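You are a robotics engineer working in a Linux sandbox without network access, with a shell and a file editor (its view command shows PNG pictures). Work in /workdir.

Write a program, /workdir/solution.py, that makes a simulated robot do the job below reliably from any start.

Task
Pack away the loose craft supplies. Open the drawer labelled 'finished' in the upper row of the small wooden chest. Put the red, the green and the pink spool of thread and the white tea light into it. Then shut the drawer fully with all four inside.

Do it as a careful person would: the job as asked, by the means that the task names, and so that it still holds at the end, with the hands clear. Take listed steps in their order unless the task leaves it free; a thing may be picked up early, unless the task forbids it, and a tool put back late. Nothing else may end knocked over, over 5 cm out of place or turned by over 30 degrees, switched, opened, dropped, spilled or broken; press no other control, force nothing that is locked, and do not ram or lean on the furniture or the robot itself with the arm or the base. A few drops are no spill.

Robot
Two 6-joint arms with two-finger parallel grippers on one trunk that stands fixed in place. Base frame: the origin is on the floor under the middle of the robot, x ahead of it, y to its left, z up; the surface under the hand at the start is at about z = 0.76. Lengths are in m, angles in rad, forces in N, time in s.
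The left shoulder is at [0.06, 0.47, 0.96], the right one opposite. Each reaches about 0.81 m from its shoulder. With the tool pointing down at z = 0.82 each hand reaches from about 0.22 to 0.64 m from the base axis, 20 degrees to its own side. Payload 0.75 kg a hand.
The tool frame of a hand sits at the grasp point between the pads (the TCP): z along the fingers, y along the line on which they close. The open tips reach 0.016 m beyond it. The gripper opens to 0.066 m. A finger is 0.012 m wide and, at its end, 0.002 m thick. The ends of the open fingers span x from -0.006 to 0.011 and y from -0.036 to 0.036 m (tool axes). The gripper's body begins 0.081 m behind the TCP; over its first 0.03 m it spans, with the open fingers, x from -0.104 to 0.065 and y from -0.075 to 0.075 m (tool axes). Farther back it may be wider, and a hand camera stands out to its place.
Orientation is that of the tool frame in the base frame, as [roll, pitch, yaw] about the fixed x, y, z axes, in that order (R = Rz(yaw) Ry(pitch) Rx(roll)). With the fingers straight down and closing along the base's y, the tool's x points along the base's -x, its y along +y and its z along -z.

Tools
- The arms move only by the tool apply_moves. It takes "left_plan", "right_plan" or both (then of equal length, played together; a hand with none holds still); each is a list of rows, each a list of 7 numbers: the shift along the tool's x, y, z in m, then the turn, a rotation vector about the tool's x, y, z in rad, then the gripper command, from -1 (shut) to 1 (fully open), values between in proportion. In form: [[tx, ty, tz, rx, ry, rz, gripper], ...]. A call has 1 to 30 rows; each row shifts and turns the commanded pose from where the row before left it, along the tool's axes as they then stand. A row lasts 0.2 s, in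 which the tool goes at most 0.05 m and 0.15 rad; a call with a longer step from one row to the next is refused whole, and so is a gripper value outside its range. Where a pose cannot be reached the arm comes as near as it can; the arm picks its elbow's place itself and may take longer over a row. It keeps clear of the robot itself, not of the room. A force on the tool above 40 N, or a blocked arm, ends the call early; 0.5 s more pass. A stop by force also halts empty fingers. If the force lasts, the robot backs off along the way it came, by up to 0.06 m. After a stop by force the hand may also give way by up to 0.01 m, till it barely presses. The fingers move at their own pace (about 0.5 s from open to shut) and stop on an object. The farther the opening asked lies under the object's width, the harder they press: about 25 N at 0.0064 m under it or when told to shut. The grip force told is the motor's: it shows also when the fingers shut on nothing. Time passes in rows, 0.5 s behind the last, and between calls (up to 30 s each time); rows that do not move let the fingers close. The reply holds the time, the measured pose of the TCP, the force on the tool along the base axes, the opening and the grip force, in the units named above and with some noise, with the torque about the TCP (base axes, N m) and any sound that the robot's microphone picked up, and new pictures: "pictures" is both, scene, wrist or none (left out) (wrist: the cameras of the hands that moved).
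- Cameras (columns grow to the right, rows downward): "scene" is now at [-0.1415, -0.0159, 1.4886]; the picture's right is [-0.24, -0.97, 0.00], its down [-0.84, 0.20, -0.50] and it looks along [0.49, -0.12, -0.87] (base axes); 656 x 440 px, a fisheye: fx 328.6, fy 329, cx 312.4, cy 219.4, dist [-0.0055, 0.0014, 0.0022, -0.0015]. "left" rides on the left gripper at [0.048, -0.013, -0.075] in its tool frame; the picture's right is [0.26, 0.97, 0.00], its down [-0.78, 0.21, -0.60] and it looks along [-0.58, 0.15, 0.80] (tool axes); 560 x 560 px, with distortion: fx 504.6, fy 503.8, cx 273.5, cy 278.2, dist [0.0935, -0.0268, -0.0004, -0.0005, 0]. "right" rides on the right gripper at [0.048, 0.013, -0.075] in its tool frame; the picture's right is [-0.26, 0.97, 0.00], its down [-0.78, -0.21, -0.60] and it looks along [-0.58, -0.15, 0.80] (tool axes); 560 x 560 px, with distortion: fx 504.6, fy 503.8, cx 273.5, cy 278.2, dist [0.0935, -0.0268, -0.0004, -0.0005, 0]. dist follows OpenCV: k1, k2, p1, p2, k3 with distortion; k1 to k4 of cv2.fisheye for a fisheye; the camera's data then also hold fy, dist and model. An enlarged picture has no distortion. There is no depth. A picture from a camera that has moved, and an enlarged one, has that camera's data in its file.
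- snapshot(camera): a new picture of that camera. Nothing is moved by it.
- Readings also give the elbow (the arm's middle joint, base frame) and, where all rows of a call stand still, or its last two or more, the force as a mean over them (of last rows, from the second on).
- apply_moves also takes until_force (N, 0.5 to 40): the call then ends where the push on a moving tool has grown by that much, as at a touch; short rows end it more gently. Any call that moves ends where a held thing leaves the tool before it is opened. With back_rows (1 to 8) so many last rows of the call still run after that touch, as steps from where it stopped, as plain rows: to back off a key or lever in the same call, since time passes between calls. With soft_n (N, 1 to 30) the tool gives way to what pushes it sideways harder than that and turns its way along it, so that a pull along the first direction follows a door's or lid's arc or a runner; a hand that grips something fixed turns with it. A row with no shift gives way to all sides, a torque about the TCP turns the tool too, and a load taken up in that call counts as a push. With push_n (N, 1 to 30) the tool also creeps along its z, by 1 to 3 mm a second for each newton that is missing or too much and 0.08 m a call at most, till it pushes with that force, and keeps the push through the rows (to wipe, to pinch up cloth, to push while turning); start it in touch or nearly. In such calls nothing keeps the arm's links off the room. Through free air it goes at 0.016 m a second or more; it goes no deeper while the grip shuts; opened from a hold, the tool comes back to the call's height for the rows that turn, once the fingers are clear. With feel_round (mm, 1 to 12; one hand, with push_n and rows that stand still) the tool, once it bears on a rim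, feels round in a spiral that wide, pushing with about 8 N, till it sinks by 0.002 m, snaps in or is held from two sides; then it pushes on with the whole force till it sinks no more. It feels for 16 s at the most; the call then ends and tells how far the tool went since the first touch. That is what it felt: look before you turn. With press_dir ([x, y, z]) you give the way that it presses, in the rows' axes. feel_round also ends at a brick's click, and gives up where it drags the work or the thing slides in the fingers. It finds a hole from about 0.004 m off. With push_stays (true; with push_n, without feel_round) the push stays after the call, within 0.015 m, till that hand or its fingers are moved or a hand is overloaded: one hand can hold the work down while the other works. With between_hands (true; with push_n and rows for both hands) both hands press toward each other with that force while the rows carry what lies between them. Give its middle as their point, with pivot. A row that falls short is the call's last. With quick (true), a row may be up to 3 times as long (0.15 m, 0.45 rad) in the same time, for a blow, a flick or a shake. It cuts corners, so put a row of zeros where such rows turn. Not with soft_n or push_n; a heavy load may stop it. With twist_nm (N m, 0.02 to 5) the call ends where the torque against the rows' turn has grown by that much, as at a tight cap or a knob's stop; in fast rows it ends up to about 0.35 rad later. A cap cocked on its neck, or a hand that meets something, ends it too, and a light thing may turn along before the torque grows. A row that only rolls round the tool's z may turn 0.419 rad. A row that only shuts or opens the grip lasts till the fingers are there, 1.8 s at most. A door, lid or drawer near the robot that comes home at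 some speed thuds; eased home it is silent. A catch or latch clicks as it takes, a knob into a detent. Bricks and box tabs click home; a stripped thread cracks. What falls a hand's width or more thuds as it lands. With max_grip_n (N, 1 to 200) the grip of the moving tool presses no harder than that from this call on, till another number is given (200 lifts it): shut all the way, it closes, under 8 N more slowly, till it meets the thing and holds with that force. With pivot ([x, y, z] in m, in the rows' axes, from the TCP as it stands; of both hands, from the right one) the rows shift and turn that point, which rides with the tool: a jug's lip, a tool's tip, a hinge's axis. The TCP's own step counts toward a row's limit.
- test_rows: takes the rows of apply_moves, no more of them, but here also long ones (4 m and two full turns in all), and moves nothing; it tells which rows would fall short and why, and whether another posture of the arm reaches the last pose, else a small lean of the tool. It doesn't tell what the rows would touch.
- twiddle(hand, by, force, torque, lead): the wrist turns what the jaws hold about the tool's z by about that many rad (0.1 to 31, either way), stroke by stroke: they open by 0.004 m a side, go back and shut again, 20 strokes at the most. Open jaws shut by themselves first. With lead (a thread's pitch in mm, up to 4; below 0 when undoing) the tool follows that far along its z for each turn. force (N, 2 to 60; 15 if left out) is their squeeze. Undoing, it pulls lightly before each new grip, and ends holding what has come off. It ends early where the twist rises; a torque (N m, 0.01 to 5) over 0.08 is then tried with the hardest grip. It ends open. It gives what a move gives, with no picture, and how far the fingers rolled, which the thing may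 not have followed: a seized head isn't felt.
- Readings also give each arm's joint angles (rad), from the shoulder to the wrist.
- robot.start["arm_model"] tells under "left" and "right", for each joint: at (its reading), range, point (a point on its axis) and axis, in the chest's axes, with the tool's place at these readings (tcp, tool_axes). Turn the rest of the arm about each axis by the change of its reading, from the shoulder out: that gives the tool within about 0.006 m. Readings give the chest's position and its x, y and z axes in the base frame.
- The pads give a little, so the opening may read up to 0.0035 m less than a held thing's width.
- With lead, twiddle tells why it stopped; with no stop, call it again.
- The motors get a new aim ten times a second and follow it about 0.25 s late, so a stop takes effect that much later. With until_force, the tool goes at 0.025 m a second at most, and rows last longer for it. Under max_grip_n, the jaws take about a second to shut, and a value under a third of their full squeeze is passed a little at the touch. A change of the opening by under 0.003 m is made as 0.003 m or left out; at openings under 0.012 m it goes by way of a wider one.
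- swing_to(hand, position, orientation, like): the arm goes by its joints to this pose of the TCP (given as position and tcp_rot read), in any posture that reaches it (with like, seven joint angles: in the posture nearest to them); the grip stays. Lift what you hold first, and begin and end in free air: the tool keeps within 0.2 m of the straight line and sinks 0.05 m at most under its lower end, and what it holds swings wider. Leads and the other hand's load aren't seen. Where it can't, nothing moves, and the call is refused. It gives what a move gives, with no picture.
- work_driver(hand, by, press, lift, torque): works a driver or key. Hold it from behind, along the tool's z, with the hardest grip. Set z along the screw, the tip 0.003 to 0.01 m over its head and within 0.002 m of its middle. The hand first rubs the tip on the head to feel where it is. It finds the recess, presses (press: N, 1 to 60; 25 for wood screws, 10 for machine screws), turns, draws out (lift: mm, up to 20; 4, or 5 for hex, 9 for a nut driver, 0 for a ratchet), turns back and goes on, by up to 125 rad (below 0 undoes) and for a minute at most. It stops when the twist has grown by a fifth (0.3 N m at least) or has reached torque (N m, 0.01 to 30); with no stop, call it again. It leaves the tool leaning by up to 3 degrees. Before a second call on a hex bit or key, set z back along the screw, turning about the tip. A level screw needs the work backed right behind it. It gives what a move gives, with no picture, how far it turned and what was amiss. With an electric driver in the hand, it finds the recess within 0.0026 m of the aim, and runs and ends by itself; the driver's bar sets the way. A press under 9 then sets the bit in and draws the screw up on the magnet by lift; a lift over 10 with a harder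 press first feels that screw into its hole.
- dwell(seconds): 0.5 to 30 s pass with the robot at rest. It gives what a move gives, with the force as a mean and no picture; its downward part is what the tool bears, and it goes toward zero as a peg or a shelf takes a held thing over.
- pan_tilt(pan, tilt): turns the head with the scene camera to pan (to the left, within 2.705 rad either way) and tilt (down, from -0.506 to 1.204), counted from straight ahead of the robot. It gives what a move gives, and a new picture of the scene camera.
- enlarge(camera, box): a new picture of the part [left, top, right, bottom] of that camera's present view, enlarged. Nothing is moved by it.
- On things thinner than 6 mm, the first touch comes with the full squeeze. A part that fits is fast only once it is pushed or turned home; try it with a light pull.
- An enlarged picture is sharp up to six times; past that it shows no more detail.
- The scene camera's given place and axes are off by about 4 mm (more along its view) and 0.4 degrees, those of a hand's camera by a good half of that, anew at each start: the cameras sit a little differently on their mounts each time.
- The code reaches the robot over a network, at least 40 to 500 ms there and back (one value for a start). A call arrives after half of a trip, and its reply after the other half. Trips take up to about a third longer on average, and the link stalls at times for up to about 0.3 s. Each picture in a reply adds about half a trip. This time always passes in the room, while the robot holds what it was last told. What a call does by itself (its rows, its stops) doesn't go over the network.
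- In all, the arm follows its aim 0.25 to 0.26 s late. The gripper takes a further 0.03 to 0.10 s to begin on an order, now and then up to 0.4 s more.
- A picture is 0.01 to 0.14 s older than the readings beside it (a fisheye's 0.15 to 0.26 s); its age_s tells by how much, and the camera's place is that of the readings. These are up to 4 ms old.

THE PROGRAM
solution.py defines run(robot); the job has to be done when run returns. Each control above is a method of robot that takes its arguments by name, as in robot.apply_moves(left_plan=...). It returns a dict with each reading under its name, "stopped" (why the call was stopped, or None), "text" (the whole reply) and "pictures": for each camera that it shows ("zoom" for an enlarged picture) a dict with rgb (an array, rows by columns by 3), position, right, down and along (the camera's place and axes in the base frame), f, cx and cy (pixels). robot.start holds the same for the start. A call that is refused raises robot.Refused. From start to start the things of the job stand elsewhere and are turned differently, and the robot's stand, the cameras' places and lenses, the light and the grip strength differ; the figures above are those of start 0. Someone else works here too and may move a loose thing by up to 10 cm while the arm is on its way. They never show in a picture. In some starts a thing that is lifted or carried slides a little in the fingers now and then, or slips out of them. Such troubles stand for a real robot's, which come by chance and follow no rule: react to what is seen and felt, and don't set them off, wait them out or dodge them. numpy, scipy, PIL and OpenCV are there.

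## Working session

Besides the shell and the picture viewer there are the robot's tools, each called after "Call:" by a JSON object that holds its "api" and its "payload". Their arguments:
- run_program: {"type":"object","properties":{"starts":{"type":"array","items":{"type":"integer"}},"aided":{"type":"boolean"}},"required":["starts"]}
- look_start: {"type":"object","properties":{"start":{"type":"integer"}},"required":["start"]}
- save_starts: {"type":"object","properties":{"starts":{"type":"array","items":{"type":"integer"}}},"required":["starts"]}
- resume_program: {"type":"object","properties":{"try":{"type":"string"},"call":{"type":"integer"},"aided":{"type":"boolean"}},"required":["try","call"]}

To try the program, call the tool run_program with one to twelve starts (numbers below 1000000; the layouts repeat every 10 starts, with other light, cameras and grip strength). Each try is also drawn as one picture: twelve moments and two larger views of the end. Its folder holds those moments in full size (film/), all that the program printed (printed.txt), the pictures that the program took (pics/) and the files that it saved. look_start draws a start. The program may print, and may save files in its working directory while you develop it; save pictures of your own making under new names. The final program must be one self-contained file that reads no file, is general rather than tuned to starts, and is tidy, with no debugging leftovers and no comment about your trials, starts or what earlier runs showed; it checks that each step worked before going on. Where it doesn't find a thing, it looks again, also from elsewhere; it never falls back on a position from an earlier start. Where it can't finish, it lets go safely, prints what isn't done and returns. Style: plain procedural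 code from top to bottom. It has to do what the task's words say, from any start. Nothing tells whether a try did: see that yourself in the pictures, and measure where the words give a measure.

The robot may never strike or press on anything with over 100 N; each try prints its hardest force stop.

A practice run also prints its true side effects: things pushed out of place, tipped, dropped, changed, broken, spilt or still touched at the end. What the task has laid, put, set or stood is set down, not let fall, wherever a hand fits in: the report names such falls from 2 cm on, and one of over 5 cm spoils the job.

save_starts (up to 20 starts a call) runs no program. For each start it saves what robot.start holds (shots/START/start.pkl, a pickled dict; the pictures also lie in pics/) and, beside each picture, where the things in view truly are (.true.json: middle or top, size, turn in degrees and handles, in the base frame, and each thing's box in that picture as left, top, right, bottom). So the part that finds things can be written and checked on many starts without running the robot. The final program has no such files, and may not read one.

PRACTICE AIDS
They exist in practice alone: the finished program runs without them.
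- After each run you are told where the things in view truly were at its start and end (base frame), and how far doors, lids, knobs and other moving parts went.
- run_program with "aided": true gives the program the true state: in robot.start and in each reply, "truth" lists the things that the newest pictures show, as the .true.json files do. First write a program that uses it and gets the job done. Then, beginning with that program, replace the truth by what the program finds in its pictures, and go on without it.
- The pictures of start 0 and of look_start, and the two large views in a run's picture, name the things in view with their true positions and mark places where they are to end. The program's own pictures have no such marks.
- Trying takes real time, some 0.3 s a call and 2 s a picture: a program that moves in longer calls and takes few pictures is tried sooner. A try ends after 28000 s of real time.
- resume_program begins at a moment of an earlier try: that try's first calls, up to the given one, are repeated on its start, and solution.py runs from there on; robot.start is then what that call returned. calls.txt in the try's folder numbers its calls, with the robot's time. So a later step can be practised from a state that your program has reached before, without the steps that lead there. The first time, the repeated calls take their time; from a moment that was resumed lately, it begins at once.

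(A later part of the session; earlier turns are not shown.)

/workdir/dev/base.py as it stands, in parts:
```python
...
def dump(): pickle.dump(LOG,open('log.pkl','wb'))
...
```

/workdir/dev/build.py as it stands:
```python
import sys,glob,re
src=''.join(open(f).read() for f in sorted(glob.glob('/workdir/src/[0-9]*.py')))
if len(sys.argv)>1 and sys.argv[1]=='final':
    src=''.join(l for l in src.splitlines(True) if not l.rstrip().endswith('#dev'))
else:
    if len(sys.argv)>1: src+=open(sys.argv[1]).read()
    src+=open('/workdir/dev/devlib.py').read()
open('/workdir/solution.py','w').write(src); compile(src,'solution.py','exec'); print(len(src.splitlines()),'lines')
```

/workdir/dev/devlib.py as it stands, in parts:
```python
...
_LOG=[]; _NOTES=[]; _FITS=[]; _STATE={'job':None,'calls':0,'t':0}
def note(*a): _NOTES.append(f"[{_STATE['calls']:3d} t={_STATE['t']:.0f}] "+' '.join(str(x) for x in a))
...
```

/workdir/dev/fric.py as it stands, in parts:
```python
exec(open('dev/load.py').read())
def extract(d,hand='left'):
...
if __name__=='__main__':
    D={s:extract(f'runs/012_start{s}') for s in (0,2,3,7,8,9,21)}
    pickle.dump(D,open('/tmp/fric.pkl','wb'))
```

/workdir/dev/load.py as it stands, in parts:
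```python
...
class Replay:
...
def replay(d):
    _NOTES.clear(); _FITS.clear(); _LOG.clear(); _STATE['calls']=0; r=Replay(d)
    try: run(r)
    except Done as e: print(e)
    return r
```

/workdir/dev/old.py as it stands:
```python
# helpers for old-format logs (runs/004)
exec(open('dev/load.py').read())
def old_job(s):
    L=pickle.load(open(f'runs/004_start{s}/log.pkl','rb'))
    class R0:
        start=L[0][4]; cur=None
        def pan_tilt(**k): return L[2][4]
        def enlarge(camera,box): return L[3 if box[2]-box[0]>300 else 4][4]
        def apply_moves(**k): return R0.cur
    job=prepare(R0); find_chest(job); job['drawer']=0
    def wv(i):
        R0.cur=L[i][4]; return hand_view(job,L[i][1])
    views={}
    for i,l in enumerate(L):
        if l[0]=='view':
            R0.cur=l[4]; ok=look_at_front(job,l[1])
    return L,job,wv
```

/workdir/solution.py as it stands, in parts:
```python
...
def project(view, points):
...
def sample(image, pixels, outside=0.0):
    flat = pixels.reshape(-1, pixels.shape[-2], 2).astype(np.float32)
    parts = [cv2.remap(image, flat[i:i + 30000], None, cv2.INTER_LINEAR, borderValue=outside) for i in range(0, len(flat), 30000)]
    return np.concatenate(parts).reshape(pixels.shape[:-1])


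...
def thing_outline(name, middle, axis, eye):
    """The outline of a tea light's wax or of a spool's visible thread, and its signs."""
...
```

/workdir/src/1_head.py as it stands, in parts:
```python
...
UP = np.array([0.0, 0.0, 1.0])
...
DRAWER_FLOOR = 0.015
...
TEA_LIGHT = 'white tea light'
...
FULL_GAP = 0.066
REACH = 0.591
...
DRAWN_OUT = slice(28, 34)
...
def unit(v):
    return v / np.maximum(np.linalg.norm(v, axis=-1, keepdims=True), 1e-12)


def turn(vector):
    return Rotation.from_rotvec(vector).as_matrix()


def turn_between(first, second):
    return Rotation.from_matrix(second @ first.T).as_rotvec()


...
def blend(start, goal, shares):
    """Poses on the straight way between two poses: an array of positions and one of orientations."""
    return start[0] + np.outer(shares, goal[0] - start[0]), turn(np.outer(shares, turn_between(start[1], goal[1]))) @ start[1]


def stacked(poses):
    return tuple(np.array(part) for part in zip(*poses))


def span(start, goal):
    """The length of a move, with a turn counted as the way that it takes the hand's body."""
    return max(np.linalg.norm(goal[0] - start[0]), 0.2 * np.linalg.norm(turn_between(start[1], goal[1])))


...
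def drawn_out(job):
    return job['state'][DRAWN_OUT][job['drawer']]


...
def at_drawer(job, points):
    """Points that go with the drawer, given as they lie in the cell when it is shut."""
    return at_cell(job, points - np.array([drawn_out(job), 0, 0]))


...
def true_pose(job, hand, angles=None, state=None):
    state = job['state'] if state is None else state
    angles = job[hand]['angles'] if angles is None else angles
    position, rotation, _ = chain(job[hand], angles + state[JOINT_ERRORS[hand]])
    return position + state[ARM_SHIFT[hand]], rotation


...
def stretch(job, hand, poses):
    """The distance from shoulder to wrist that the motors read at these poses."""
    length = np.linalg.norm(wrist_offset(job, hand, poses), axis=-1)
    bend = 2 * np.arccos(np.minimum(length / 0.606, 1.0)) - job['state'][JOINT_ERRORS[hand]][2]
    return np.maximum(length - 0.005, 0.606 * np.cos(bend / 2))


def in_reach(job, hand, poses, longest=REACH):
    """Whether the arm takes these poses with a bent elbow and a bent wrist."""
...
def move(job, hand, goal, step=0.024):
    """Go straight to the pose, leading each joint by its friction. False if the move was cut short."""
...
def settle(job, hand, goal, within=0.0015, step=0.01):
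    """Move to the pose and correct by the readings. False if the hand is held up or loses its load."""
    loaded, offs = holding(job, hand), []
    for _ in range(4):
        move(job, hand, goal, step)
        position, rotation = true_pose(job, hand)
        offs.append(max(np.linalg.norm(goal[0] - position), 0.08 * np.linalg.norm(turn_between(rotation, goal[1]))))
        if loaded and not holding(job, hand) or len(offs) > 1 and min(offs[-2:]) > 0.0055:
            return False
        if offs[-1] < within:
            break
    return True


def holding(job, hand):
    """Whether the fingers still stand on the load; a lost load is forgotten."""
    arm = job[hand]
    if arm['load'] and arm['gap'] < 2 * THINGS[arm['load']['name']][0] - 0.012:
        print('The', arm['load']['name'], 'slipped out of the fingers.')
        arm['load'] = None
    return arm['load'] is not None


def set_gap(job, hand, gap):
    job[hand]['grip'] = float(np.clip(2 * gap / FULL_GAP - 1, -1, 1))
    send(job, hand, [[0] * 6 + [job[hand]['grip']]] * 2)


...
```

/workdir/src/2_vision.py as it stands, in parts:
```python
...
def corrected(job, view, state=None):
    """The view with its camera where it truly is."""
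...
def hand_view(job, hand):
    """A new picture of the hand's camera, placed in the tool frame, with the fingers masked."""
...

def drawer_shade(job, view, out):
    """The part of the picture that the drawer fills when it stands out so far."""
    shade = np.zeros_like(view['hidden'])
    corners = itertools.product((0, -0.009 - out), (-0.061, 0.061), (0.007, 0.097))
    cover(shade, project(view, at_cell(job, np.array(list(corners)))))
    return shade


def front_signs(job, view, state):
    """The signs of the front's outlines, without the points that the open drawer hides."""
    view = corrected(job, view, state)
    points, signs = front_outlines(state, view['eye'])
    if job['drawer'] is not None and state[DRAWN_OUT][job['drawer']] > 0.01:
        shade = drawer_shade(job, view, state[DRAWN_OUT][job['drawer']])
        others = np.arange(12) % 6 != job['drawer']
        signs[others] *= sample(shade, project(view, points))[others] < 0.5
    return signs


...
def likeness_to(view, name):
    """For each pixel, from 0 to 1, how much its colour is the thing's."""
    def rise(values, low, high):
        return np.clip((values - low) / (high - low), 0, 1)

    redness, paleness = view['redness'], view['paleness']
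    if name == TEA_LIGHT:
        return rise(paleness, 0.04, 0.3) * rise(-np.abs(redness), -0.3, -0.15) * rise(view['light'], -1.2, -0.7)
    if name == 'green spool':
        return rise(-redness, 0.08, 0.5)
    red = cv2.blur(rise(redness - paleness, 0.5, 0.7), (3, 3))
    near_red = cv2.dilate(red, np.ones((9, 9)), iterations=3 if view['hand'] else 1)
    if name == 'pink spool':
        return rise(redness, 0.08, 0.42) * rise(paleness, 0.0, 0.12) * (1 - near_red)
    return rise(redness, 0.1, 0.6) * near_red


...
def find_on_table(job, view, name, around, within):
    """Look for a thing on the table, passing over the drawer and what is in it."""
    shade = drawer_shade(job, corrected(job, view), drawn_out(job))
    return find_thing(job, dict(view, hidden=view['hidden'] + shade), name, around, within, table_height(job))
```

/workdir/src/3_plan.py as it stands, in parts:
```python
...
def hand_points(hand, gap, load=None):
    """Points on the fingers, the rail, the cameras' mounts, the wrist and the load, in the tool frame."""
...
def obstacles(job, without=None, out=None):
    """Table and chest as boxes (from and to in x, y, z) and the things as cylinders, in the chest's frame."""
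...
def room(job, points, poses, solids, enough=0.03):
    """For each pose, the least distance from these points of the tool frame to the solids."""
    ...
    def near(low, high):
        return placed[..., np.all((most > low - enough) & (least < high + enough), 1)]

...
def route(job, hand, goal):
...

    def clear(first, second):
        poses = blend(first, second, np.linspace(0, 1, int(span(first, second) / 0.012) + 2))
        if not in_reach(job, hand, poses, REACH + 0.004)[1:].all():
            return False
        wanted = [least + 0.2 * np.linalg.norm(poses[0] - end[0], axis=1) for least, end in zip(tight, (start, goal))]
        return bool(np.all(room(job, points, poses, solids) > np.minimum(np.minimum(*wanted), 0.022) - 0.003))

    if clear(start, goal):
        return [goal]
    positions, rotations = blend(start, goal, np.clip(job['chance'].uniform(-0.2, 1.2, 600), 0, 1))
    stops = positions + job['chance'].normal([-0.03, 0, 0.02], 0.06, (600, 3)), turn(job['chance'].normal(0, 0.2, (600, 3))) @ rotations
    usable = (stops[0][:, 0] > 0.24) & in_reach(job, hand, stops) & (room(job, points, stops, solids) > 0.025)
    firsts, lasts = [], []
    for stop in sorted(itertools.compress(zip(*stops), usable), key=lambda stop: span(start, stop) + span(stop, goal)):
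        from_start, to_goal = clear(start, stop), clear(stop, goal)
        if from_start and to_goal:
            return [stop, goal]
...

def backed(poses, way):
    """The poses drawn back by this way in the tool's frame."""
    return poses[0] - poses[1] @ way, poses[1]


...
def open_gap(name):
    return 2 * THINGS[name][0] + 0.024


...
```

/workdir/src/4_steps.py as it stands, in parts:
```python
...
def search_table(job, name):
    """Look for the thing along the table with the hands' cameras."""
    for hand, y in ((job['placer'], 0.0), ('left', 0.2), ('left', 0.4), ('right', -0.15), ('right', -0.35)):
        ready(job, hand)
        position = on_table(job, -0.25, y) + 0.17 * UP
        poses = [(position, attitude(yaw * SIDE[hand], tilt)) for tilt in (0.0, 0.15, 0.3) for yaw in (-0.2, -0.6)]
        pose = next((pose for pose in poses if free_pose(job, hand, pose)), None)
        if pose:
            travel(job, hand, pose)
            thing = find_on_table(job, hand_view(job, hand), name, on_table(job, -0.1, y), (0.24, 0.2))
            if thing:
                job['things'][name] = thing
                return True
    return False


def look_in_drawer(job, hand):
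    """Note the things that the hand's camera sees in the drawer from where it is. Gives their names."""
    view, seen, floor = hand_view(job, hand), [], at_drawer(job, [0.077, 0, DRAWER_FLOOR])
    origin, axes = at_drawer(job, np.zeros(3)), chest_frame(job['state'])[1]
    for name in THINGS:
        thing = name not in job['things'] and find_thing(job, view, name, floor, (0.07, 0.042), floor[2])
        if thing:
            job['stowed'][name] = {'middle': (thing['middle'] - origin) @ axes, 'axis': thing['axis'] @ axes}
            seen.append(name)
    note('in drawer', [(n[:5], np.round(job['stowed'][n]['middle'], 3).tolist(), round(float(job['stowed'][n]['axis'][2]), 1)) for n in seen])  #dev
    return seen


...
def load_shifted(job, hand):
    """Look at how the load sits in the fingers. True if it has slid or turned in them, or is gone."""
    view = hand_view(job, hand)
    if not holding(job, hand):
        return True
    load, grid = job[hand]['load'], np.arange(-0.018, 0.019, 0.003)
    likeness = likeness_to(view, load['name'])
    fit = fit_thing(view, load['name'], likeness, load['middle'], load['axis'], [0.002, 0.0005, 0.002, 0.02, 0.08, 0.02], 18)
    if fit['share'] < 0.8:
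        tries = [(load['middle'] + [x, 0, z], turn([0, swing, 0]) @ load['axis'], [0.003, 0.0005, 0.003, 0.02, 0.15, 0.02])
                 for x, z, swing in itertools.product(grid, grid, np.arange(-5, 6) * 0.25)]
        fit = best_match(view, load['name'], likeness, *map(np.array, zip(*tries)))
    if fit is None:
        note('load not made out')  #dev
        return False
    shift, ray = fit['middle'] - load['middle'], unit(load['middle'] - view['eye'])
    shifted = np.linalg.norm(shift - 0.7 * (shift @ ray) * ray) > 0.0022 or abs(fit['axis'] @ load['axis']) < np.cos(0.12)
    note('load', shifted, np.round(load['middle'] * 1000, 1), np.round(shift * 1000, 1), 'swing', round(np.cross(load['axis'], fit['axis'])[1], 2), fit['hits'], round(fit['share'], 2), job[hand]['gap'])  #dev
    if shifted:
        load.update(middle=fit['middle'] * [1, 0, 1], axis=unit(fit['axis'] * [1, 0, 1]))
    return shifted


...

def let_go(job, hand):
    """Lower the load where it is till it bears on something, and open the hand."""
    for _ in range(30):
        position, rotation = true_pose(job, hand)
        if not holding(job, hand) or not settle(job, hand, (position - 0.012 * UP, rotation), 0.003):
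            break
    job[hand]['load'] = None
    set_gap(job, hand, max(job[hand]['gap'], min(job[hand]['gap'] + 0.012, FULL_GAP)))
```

```bash
cd /workdir && cat > /tmp/r1.py <<'EOF'
exec(open('dev/load.py').read())
import copy
CASES=[]
_route=route
def route(job,hand,goal):
    CASES.append((copy.deepcopy({k:v for k,v in job.items() if k not in('robot','survey','head')}),hand,goal))
    w=_route(job,hand,goal); CASES[-1]+=(w,); return w
for s in (4,5,6,26,0,2,7,9):
    replay(f'runs/012_start{s}'); print(s,len(CASES))
pickle.dump(CASES,open('/tmp/routes.pkl','wb'))
EOF
python3 /tmp/r1.py 2>&1 | grep -v -e Stopped -e 'Not in' -e 'not shut' -e Done; cat > /tmp/r2.py <<'EOF'
exec(open('dev/load.py').read())
C=pickle.load(open('/tmp/routes.pkl','rb'))
bad=[c for c in C if c[3] is None]; print(len(C),len(bad))
for job,hand,goal,_ in bad[::4][:4]:
    arm,start,solids=job[hand],true_pose(job,hand),obstacles(job); points=hand_points(hand,arm['gap'],arm['load'])
    print('start',start[0],Rotation.from_matrix(start[1]).as_euler('ZYX'),'tight',room(job,points,stacked([start,goal]),solids),in_reach(job,hand,stacked([start,goal])),stretch(job,hand,stacked([start,goal])))
    positions, rotations = blend(start, goal, np.clip(job['chance'].uniform(-0.2, 1.2, 600), 0, 1))
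    stops = positions + job['chance'].normal([-0.03, 0, 0.02], 0.06, (600, 3)), turn(job['chance'].normal(0, 0.2, (600, 3))) @ rotations
    a,b,c=(stops[0][:, 0] > 0.24), in_reach(job, hand, stops), (room(job, points, stops, solids) > 0.025)
    print(a.mean(),b.mean(),c.mean(),(a&b&c).sum())
    for d in ([0,0,.15],[-.05,0,.15]):
        ps=blend(start,(start[0]+d,start[1]),np.linspace(0,1,10)); print('  up',np.round(room(job,points,ps,solids)*1000),in_reach(job,hand,ps)*1)
    for d in ([0,0,.05],[-.1,0,.0],[-.1,0,.03],[0,.1,0]):
        ps=blend(goal,(goal[0]+d,goal[1]),np.linspace(0,1,10)); print('  goal',d,np.round(room(job,points,ps,solids)*1000),in_reach(job,hand,ps)*1)
EOF
python3 /tmp/r2.py
```

```text
4 12
5 35
6 50
26 65
0 93
2 127
7 157
9 201
201 23
start [0.4022 0.0103 0.8226] [3.1377 0.8594 3.1414] tight [0.0252 0.0203] [ True  True] [0.4996 0.5741]
0.9966666666666667 0.7783333333333333 0.405 164
  up [25. 19. 11.  8.  8.  8.  8.  8.  8.  8.] [1 1 1 1 1 1 1 1 1 1]
  up [25. 24. 21. 20. 22. 25. 30. 30. 30. 30.] [1 1 1 1 1 1 1 1 1 1]
  goal [0, 0, 0.05] [20. 21. 23. 24. 26. 27. 29. 30. 30. 30.] [1 1 1 1 1 1 1 1 1 0]
  goal [-0.1, 0, 0.0] [20. 30. 30. 30. 23. 12.  1. -3. -4. -2.] [1 1 1 1 1 1 1 1 1 1]
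  goal [-0.1, 0, 0.03] [20. 30. 30. 30. 25. 19. 17. 17. 18. 20.] [1 1 1 1 1 1 1 1 1 1]
  goal [0, 0.1, 0] [20. 20. 20. 20. 18. 17. 15. 14. 14. 15.] [1 1 1 1 1 1 1 1 1 1]
start [0.4994 0.0339 0.9838] [1.7986 0.5255 3.0777] tight [0.0133 0.03  ] [ True  True] [0.5648 0.366 ]
0.9766666666666667 0.7583333333333333 0.4533333333333333 196
  up [13. 28. 30. 30. 30. 30. 30. 30. 30. 30.] [1 1 1 1 0 0 0 0 0 0]
  up [13. 28. 30. 30. 30. 30. 30. 30. 30. 30.] [1 1 1 1 1 1 1 1 0 0]
  goal [0, 0, 0.05] [30. 30. 30. 30. 30. 30. 30. 30. 30. 28.] [1 1 1 1 1 1 1 1 1 1]
  goal [-0.1, 0, 0.0] [30. 30. 30. 30. 30. 30. 30. 30. 30. 30.] [1 1 1 1 1 1 1 1 1 1]
  goal [-0.1, 0, 0.03] [30. 30. 30. 30. 30. 30. 30. 30. 30. 30.] [1 1 1 1 1 1 1 1 1 1]
  goal [0, 0.1, 0] [30. 30. 30. 25. 15. 10. 10. 10. 10. 10.] [1 1 1 1 1 1 1 1 1 0]
start [0.3471 0.0988 0.8275] [-3.1344  0.5115  3.1389] tight [0.026  0.0172] [ True  True] [0.4198 0.5431]
0.9716666666666667 0.9216666666666666 0.5 263
  up [26. 30. 30. 30. 30. 30. 30. 30. 30. 30.] [1 1 1 1 1 1 1 1 1 1]
  up [26. 30. 30. 30. 30. 30. 30. 30. 30. 30.] [1 1 1 1 1 1 1 1 1 1]
  goal [0, 0, 0.05] [17. 17. 18. 18. 18. 21. 24. 28. 30. 30.] [1 1 1 1 1 1 1 1 1 1]
  goal [-0.1, 0, 0.0] [17. 28. 30. 30. 30. 19.  8. -3. -3. -3.] [1 1 1 1 1 1 1 1 1 1]
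  goal [-0.1, 0, 0.03] [17. 28. 30. 30. 30. 22. 16. 17. 20. 23.] [1 1 1 1 1 1 1 1 1 1]
  goal [0, 0.1, 0] [17. 17. 17. 17. 16. 10.  8.  8.  8.  8.] [1 1 1 1 1 1 1 1 1 1]
start [0.3452 0.0965 0.8285] [3.1312 0.5108 3.1297] tight [0.0262 0.0172] [ True  True] [0.419  0.5543]
0.97 0.915 0.5 262
  up [26. 30. 30. 30. 30. 30. 30. 30. 30. 30.] [1 1 1 1 1 1 1 1 1 1]
  up [26. 30. 30. 30. 30. 30. 30. 30. 30. 30.] [1 1 1 1 1 1 1 1 1 1]
  goal [0, 0, 0.05] [17. 17. 18. 18. 18. 21. 24. 28. 30. 30.] [1 1 1 1 1 1 1 1 1 1]
  goal [-0.1, 0, 0.0] [17. 28. 30. 30. 30. 19.  8. -3. -3. -3.] [1 1 1 1 1 1 1 1 1 1]
  goal [-0.1, 0, 0.03] [17. 28. 30. 30. 30. 22. 16. 17. 20. 23.] [1 1 1 1 1 1 1 1 1 1]
  goal [0, 0.1, 0] [17. 17. 17. 17. 14. 10.  8.  8.  8.  8.] [1 1 1 1 1 1 1 1 1 1]
```

```bash
cd /workdir && python3 - <<'EOF'
p='src/3_plan.py'; s=open(p).read()
i=s.index('    if clear(start, goal):\n        return [goal]'); j=s.index('def backed(')
s=s[:i]+'''    def grow(tree, stop):
        """Join the stop to the tree's root or to one of its nearest ends. Gives the way from the root, or None."""
        for way in [tree[0]] + sorted(tree[1:], key=lambda way: span(way[-1], stop))[:3]:
            if clear(way[-1], stop):
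                tree.append(way + [stop])
                return tree[-1]
        return None

    if clear(start, goal):
        return [goal]
    trees = [[start]], [[goal]]
    for spread in (0.05, 0.08):
        positions, rotations = blend(start, goal, np.clip(job['chance'].uniform(-0.3, 1.3, 500), 0, 1))
        stops = positions + job['chance'].normal([-0.03, 0, 0.03], spread, (500, 3)), turn(job['chance'].normal(0, 2.5 * spread, (500, 3))) @ rotations
        usable = (stops[0][:, 0] > 0.24) & in_reach(job, hand, stops) & (room(job, points, stops, solids) > 0.025)
        for stop in sorted(itertools.compress(zip(*stops), usable), key=lambda stop: span(start, stop) + span(stop, goal))[::2]:
            first, second = [grow(tree, stop) for tree in trees]
            if first and second:
                way, short = first + second[-2::-1], [0]
                while short[-1] < len(way) - 1:
                    short.append(next(i for i in range(len(way) - 1, 0, -1) if i == short[-1] + 1 or clear(way[short[-1]], way[i])))
                return [way[i] for i in short[1:]]
    return None


'''+s[j:]
s=s.replace('''        if not in_reach(job, hand, poses, REACH + 0.004)[1:].all():
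            return False''','''        if not in_reach(job, hand, poses, REACH + 0.004)[1:-1].all():
            return False''')
open(p,'w').write(s)
EOF
cat > /tmp/r3.py <<'EOF'
exec(open('dev/load.py').read())
C=pickle.load(open('/tmp/routes.pkl','rb')); T=[]
def ln(s,w): return sum(span(a,b) for a,b in zip([s]+w,w))
for k,(job,hand,goal,old) in enumerate(C):
    t=time.time(); w=route(job,hand,goal); t=time.time()-t; s=true_pose(job,hand)
    T.append((t,len(w) if w else -1,ln(s,w) if w else 0,ln(s,old) if old else 0))
T=np.array(T); print('fail',(T[:,1]<0).sum(),'time mean/max',T[:,0].mean(),T[:,0].max(),np.bincount(T[:,1].astype(int)+1))
m=T[:,3]>0; print(T[m,2].mean(),T[m,3].mean()); print(T[~m].round(2).T)
EOF
python3 /tmp/r3.py
```

```text
fail 0 time mean/max 0.4005507165519752 2.1580283641815186 [  0   0 142   3  37  16   3]
0.3709371981241862 0.36847550621813174
[[1.62 1.52 1.43 1.51 1.34 1.36 1.44 1.38 1.54 1.64 2.16 1.78 2.   1.89 2.09 1.83 1.14 1.37 1.58 1.3  1.74 1.44 1.27]
 [4.   3.   3.   4.   4.   3.   5.   4.   3.   4.   3.   3.   3.   3.   3.   3.   4.   3.   3.   3.   4.   3.   3.  ]
 [0.36 0.39 0.37 0.37 0.34 0.35 0.41 0.41 0.35 0.35 0.35 0.34 0.37 0.36 0.38 0.34 0.4  0.34 0.38 0.35 0.37 0.36 0.36]
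 [0.   0.   0.   0.   0.   0.   0.   0.   0.   0.   0.   0.   0.   0.   0.   0.   0.   0.   0.   0.   0.   0.   0.  ]]
```

```bash
cd /workdir && cat > /tmp/c1.py <<'EOF'
exec(open('dev/load.py').read())
# colour of the thread at fitted outlines, taken from the fits that the runs made
_ft=fit_thing; REC=[]
def fit_thing(view,name,likeness,middle,axis,doubt,width):
    f=_ft(view,name,likeness,middle,axis,doubt,width)
    if f['share']>0.75 and f['hits']>=18:
        pts=project(view,thing_outline(name,f['middle'],f['axis'],view['eye'])[0]); c=pts.mean(0)
        px=np.concatenate([c+k*(pts-c) for k in (0.2,0.45,0.7)])[None]
        ok=sample(view['hidden'],px,1.0)<0.01
        kind=view['hand'] or 'head'; 
        REC.append((name,kind,_STATE['calls'],*[np.percentile(sample(view[k],px)[ok],[10,50,90]) for k in ('redness','paleness','light')]))
    return f
C=pickle.load(open('/tmp/routes.pkl','rb'))
ALL=[]
src=open('runs/012_start0/solution.py').read()
for s in (0,3,7,8,9,21,26):
    g={}; exec(compile(src,'old','exec'),g); _ft=g['fit_thing']; g['fit_thing']=fit_thing; _STATE=g['_STATE']; REC.clear()
    try: g['run'](Replay(f'runs/012_start{s}'))
    except Done as e: print(e)
    ALL+=[(s,)+r for r in REC]
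pickle.dump(ALL,open('/tmp/col.pkl','wb'))
EOF
python3 /tmp/c1.py | grep -v -e Stopped -e 'Not in' -e 'not shut' -e Done; python3 - <<'EOF'
import pickle,numpy as np,cv2
A=pickle.load(open('/tmp/col.pkl','rb')); ims=[]
col={'red spool':(0,0,200),'pink spool':(220,80,255),'green spool':(0,150,0),'white tea light':(120,120,120)}
for kind in ('head','left','right'):
    im=np.full((500,520,3),255,np.uint8); f=lambda r,p:(int((r+1.2)*150),int(300-p*350))
    for r in np.arange(-1,2.3,0.5): cv2.line(im,f(r,-1),f(r,1),(220,220,220)); cv2.putText(im,str(r),f(r,-0.55),0,0.4,(0,0,0))
    for p in np.arange(-0.4,0.9,0.2): cv2.line(im,f(-2,p),f(3,p),(220,220,220)); cv2.putText(im,f'{p:.1f}',f(-1.2,p),0,0.4,(0,0,0))
    cv2.line(im,f(0,-0.6),f(1.4,0.8),(0,0,0))
    for s,n,k,c,r,p,l in A:
        if k==kind:
            cv2.line(im,f(r[0],p[1]),f(r[2],p[1]),tuple(int(200+x*0.2) for x in col[n])); cv2.line(im,f(r[1],p[0]),f(r[1],p[2]),tuple(int(200+x*0.2) for x in col[n]))
    for s,n,k,c,r,p,l in A:
        if k==kind: cv2.circle(im,f(r[1],p[1]),2,col[n],-1)
    cv2.putText(im,kind+' x=redness y=paleness',(5,15),0,0.5,(0,0,0)); ims.append(im)
cv2.imwrite('/workdir/view/a.png',np.hstack(ims))
print('tea light',[np.round(np.percentile([a[6][i] for a in A if a[1].startswith('white') and a[2]=='left'],[0,5,50]),2) for i in (0,1)])
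EOF
```

```text
tea light [array([-0.86, -0.72,  0.06]), array([-0.65, -0.5 ,  0.35])]
```

View /workdir/view/a.png

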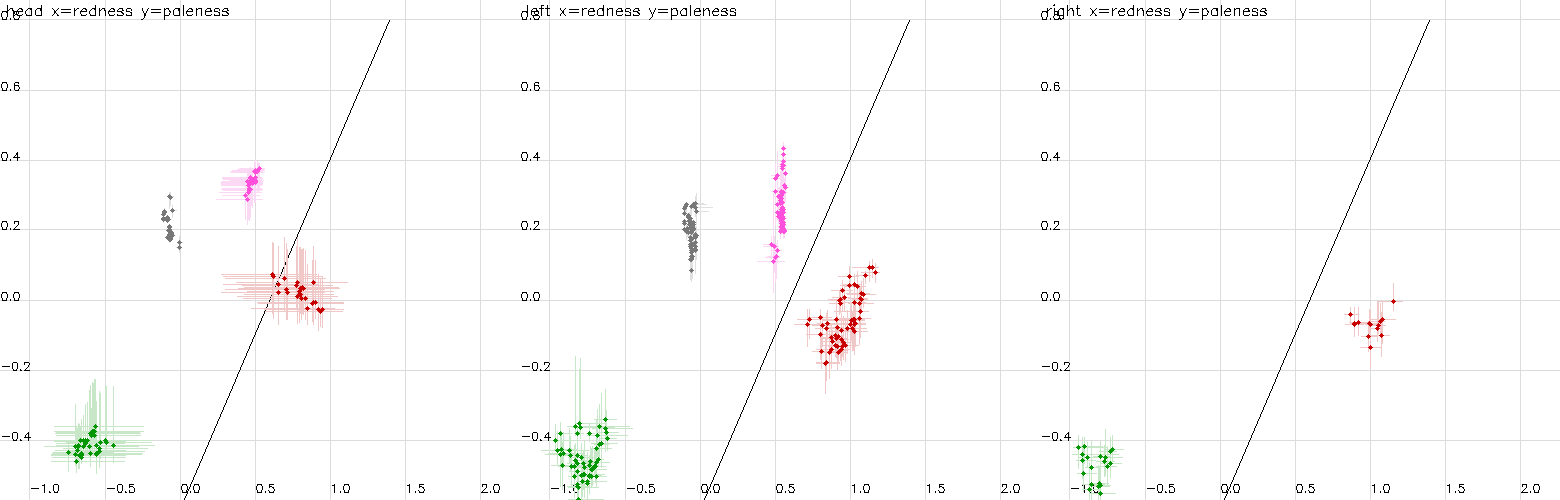

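```bash
cd /workdir && python3 - <<'EOF'
p='src/2_vision.py'; s=open(p).read()
i=s.index("    redness, paleness = view['redness'], view['paleness']"); j=s.index('def fit_thing')
s=s[:i]+'''    def near(values):
        return cv2.dilate(cv2.blur(values, (3, 3)), np.ones((9, 9)), iterations=3 if view['hand'] else 1)

    redness, paleness = view['redness'], view['paleness']
    if name == TEA_LIGHT:
        return rise(paleness, 0.0, 0.26) * rise(-np.abs(redness), -0.3, -0.15) * rise(view['light'], -1.3, -0.8)
    if name == 'green spool':
        return rise(-redness, 0.08, 0.5)
    near_red = near(rise(cv2.blur(redness - 0.6 * paleness, (5, 5) if view['hand'] else (1, 1)), 0.56, 0.72))
    if name == 'red spool':
        return rise(redness, 0.1, 0.6) * near_red
    return rise(redness, 0.08, 0.42) * near(rise(redness, 0.2, 0.4) * rise(paleness, 0.0, 0.12)) * (1 - near_red)


'''+s[j:]
s=s.replace('''def drawer_shade(job, view, out):
    """The part of the picture that the drawer fills when it stands out so far."""
    shade = np.zeros_like(view['hidden'])
    corners = itertools.product((0, -0.009 - out), (-0.061, 0.061), (0.007, 0.097))
''','''def drawer_shade(job, view, out, length):
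    """The part of the picture that is filled by this length of the drawer, counted from its face."""
    shade = np.zeros_like(view['hidden'])
    corners = itertools.product((-0.009 - out, length - out), (-0.061, 0.061), (0.007, 0.097))
''')
s=s.replace('''    if job['drawer'] is not None and state[DRAWN_OUT][job['drawer']] > 0.01:
        shade = drawer_shade(job, view, state[DRAWN_OUT][job['drawer']])
''','''    out = state[DRAWN_OUT].max()
    if out > 0.01:
        shade = drawer_shade(job, view, out, out)
''')
s=s.replace('''    shade = drawer_shade(job, corrected(job, view), drawn_out(job))
''','''    shade = drawer_shade(job, corrected(job, view), drawn_out(job), drawn_out(job))
''')
s=s.replace('''    out = state[DRAWN_OUT].max()
    if out > 0.01:''','''    out = 0.0 if job['drawer'] is None else state[DRAWN_OUT][job['drawer']]
    if out > 0.01:''')
s+='''

def behind_face(job, view, point):
    """The view with the drawer's face masked, if that stands between the camera and the point."""
    seen = corrected(job, view)
    face = at_drawer(job, [-0.004, 0, 0.094])
    if seen['eye'][0] < face[0] < point[0] and point[2] < face[2] < seen['eye'][2]:
        return dict(view, hidden=view['hidden'] + drawer_shade(job, seen, drawn_out(job), 0.001))
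    return view
'''
open(p,'w').write(s)

p='src/1_head.py'; s=open(p).read()
i=s.index("    loaded, offs = holding(job, hand), []"); j=s.index('def holding')
s=s[:i]+'''    loaded, last = holding(job, hand), np.zeros(3)
    for _ in range(4):
        move(job, hand, goal, step)
        position, rotation = true_pose(job, hand)
        short = goal[0] - position
        if loaded and not holding(job, hand) or min(np.linalg.norm(short), last @ unit(short)) > 0.0055:
            return False
        if np.linalg.norm(short * [1, 1, 0.7]) < within and np.linalg.norm(turn_between(rotation, goal[1])) < 0.025:
            break
        last = short
    return True


'''+s[j:]
open(p,'w').write(s)

p='src/4_steps.py'; s=open(p).read()
s=s.replace('''    view, seen, floor = hand_view(job, hand), [], at_drawer(job, [0.077, 0, DRAWER_FLOOR])
''','''    floor, seen = at_drawer(job, [0.077, 0, DRAWER_FLOOR]), []
    view = behind_face(job, hand_view(job, hand), floor)
''')
s=s.replace('''    load, grid = job[hand]['load'], np.arange(-0.018, 0.019, 0.003)
    likeness''','''    load, grid, (position, rotation) = job[hand]['load'], np.arange(-0.018, 0.019, 0.003), true_pose(job, hand)
    view = behind_face(job, view, position + rotation @ load['middle'])
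    note_truth('load', position + rotation @ load['middle'], rotation @ load['axis'], load['name'], rotation)  #dev
    likeness''')
s=s.replace('''    if fit is None:
        note('load not made out')''','''    if fit is None or fit['share'] < 0.8 or fit['hits'] < 16:
        note('load not made out')''')
s=s.replace('''            seen.append(name)
''','''            seen.append(name)
            note_truth('seen in drawer', thing['middle'], thing['axis'], name)  #dev
''')
s=s.replace('''    job['things'][name] = thing
    return max(''','''    job['things'][name] = thing
    note_truth('sight', thing['middle'], thing['axis'], name)  #dev
    return max(''')
i=s.index('def let_go')
s=s[:i]+'''def let_go(job, hand):
    """Lower the load where it is till it reaches what lies under it, and open the fingers."""
    for _ in range(30):
        if not holding(job, hand):
            return
        pose, points = true_pose(job, hand), hand_points(hand, job[hand]['gap'], job[hand]['load'])
        space = room(job, points, stacked([pose]), obstacles(job), 0.012)[0]
        if space < 0.004 or not settle(job, hand, (pose[0] - space * UP, pose[1]), 0.003):
            break
    set_gap(job, hand, open_gap(job[hand]['load']['name']) if job[hand]['load'] else FULL_GAP)
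'''
open(p,'w').write(s)

p='dev/devlib.py'; s=open(p).read()
s=s.replace('_INK=[]','''def note_truth(tag,middle,axis,name,R=None):
    T=[t for t in _LOG[-1][2].get('truth',[]) if t['name']==('tea light' if name==TEA_LIGHT else 'thread spool')]
    if T:
        t=min(T,key=lambda t:np.linalg.norm(np.array(t['centre'])-middle)); e=middle-t['centre']+([0,0,0.004] if name==TEA_LIGHT else 0)
        note('  truth',tag,name[:5],'err',np.round(e*1000,1),'' if R is None else np.round(R.T@e*1000,1),'tilt',round(np.degrees(np.arccos(min(abs(axis[2]),1)))),'true',t.get('tilt'))
_INK=[]''')
open(p,'w').write(s)
EOF
cat /tmp/t7.py | head -40; cat /tmp/t8.py | head -40
```

```text
exec(open('dev/old.py').read())
ims=[]
for s in (21,26,33,47,58):
    L,job,wv=old_job(s); _NOTES.clear(); _FITS.clear()
    t1=time.time(); survey(job); print(s,round(time.time()-t1,1))
    T=[t['centre'] for t in L[2][4]['truth'] if t['name'] in('thread spool','tea light')]
    K=[t for t in L[2][4]['truth'] if t['name']=='finished drawer'][0]['handles'][0]; off=job['state'][CHEST][:3]-[0.554,K[1]+0.128,0.76]
    for n,th in job['things'].items(): d=th['middle']-off-np.array(T); print('   ',n,np.round(d[np.argmin(np.linalg.norm(d,axis=1))]*1000,1),th['hits'],round(th['share'],2),np.round(th['axis'],2))
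    print('\n'.join(_NOTES))
    v=corrected(job,job['survey'])
    for c in T:
        x0,y0=np.int32(project(v,np.array([c])+off)[0]-25)
        row=[v['rgb'][y0:y0+50,x0:x0+50,::-1]]+[np.uint8(255*likeness_to(v,n))[y0:y0+50,x0:x0+50,None].repeat(3,2) for n in THINGS]
        ims.append(cv2.resize(np.hstack(row),None,fx=2.4,fy=2.4))
sheet(ims,2)
exec(open('dev/old.py').read())
D=pickle.load(open('/tmp/D.pkl','rb'))
corrected=lambda job,v,state=None: v
for s,i,tag,v,T,tz in D:
    if tag not in('near','above'): continue
    out=[]
    for name in THINGS:
        t=time.time(); ar=v['eye']+v['axes']@[0,-0.3,1]*(v['eye'][2]-0.78)/-(v['axes']@[0,-0.3,1])[2]
        th=find_thing(None,v,name,ar,(0.12,0.12),tz)
        if th:
            d=th['middle']-np.array([c for n,c in T]); d=d[np.argmin(np.linalg.norm(d,axis=1))]
            out.append(f"{name[:5]} {np.round(d*1000,1)} {th['hits']} {th['share']:.2f} az{th['axis'][2]:.1f} {time.time()-t:.1f}s")
    print(s,i,tag,' | '.join(out))
```

```bash
cd /workdir && python3 /tmp/t8.py 2>&1 | cut -c1-170 | head -50; python3 dev/build.py
```

```text
21 16 above pink  [1.8 1.  0.6] 16 1.00 az1.0 0.1s
21 17 near pink  [-1.1  0.9  3.2] 25 1.00 az1.0 0.1s | white [30.1 11.2 -9.3] 42 0.95 az1.0 0.0s
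21 19 above white [-3.2  0.4 -1.8] 35 1.00 az1.0 0.0s
21 20 near white [-3.2  1.1 -3.5] 44 1.00 az1.0 0.0s
21 23 above red s [-1.1 -0.8  0.6] 32 1.00 az1.0 0.1s | green [-0.4  0.5 -0.9] 36 1.00 az1.0 0.1s
21 24 near red s [-1.5  0.1  1.6] 35 0.97 az1.0 0.1s | green [-1.   1.7  0.3] 23 1.00 az1.0 0.1s | white [ 23.3  14.4 -16. ] 42 0.95 az1.0 0.1s
21 26 above red s [-0.5 -0.8 -0.7] 26 1.00 az1.0 0.1s
21 27 near red s [-0.9 -0.6  1. ] 36 1.00 az1.0 0.1s | green [-1.1  0.3  1. ] 32 1.00 az1.0 0.1s
26 16 above green [ 1.2 -1.6 -0.9] 36 1.00 az1.0 0.1s
26 17 near green [ 1.1 -1.3 -0.5] 36 1.00 az1.0 0.1s
26 19 above pink  [-1.2 -0.4  2. ] 28 1.00 az1.0 0.1s
26 20 near pink  [-2.  -1.3  2.1] 18 1.00 az1.0 0.1s | white [ 34.6   0.3 -10.9] 43 0.98 az1.0 0.1s
26 22 above white [ 1.1 -0.5 -6.4] 38 1.00 az1.0 0.0s
26 23 near white [ 2.3 -1.3 -5.2] 44 1.00 az1.0 0.0s
26 26 above red s [ 1.4 -0.1 -0. ] 26 0.87 az1.0 0.1s
26 27 near red s [ 1.7  0.8 -0.1] 36 1.00 az1.0 0.1s | white [ 24.6  19.7 -18.9] 37 0.84 az1.0 0.1s
33 16 above red s [ 0.6 -2.5 -0.2] 36 1.00 az1.0 0.1s | green [ 0.5 -1.6 -0.6] 25 1.00 az1.0 0.1s | white [ 35.5 -33.8 -15.7] 32 0.73 az1.0 0.1s
33 17 near red s [-0.5 -2.5  2.1] 21 1.00 az1.0 0.1s | green [ 0.3 -2.   1.1] 36 1.00 az1.0 0.1s
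33 19 above pink  [-1.9  1.2  0.8] 27 1.00 az1.0 0.1s | white [-3.   2.9 -3.9] 31 1.00 az1.0 0.0s
33 20 near pink  [-0.2 -0.2  0.6] 36 1.00 az1.0 0.1s | white [-2.   3.3 -3.6] 26 1.00 az1.0 0.0s
33 22 above green [-3.8  2.6  2.1] 30 0.83 az1.0 0.1s | white [-2.7  1.7 -2.2] 44 1.00 az1.0 0.0s
33 23 near white [-1.8  0.2 -2.2] 44 1.00 az1.0 0.0s
33 26 above red s [-4.2 -1.   0.3] 19 1.00 az1.0 0.1s
33 27 near red s [-3.4 -1.6  0.2] 34 1.00 az1.0 0.1s | green [-2.9 -0.4 -0.4] 18 1.00 az1.0 0.1s | white [33.9  6.4 -9.7] 40 0.91 az1.0 0.1s
47 16 above green [-0.7 -0.6 -0. ] 22 1.00 az1.0 0.0s
47 17 near green [-0.4 -1.6  0. ] 36 1.00 az1.0 0.1s
47 19 above pink  [-1.6  0.3  1.4] 28 1.00 az1.0 0.1s
47 20 near pink  [-0.7 -0.3  2.3] 30 1.00 az1.0 0.1s
47 22 above white [-0.1 -1.5 -4.9] 37 1.00 az1.0 0.0s
47 23 near white [ 1.  -1.2 -6. ] 44 1.00 az1.0 0.0s
47 26 above red s [-3.   0.3  0.8] 24 1.00 az1.0 0.0s
47 27 near red s [-3.1 -0.7  1.8] 36 1.00 az1.0 0.1s | white [ 22.1  14.7 -18.1] 40 0.91 az1.0 0.0s
58 16 above pink  [-2.   0.2  1.7] 27 1.00 az1.0 0.1s
58 17 near pink  [-2.6  0.5  2.3] 31 1.00 az1.0 0.0s
58 19 above white [-2.6 -0.1 -3.4] 44 1.00 az1.0 0.0s
58 20 near white [-2.  -0.1 -4.4] 44 1.00 az1.0 0.0s
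58 23 above red s [-1.  -2.3  0.7] 29 0.94 az1.0 0.0s
58 24 near red s [-1.1 -3.2  0.9] 36 1.00 az1.0 0.0s | white [ 24.1   9.7 -17.8] 41 0.93 az1.0 0.0s
58 26 above green [-1.3 -0.3  0.3] 28 1.00 az1.0 0.0s
58 27 near green [-1.7 -0.6  1.3] 32 1.00 az1.0 0.0s
1446 lines
```

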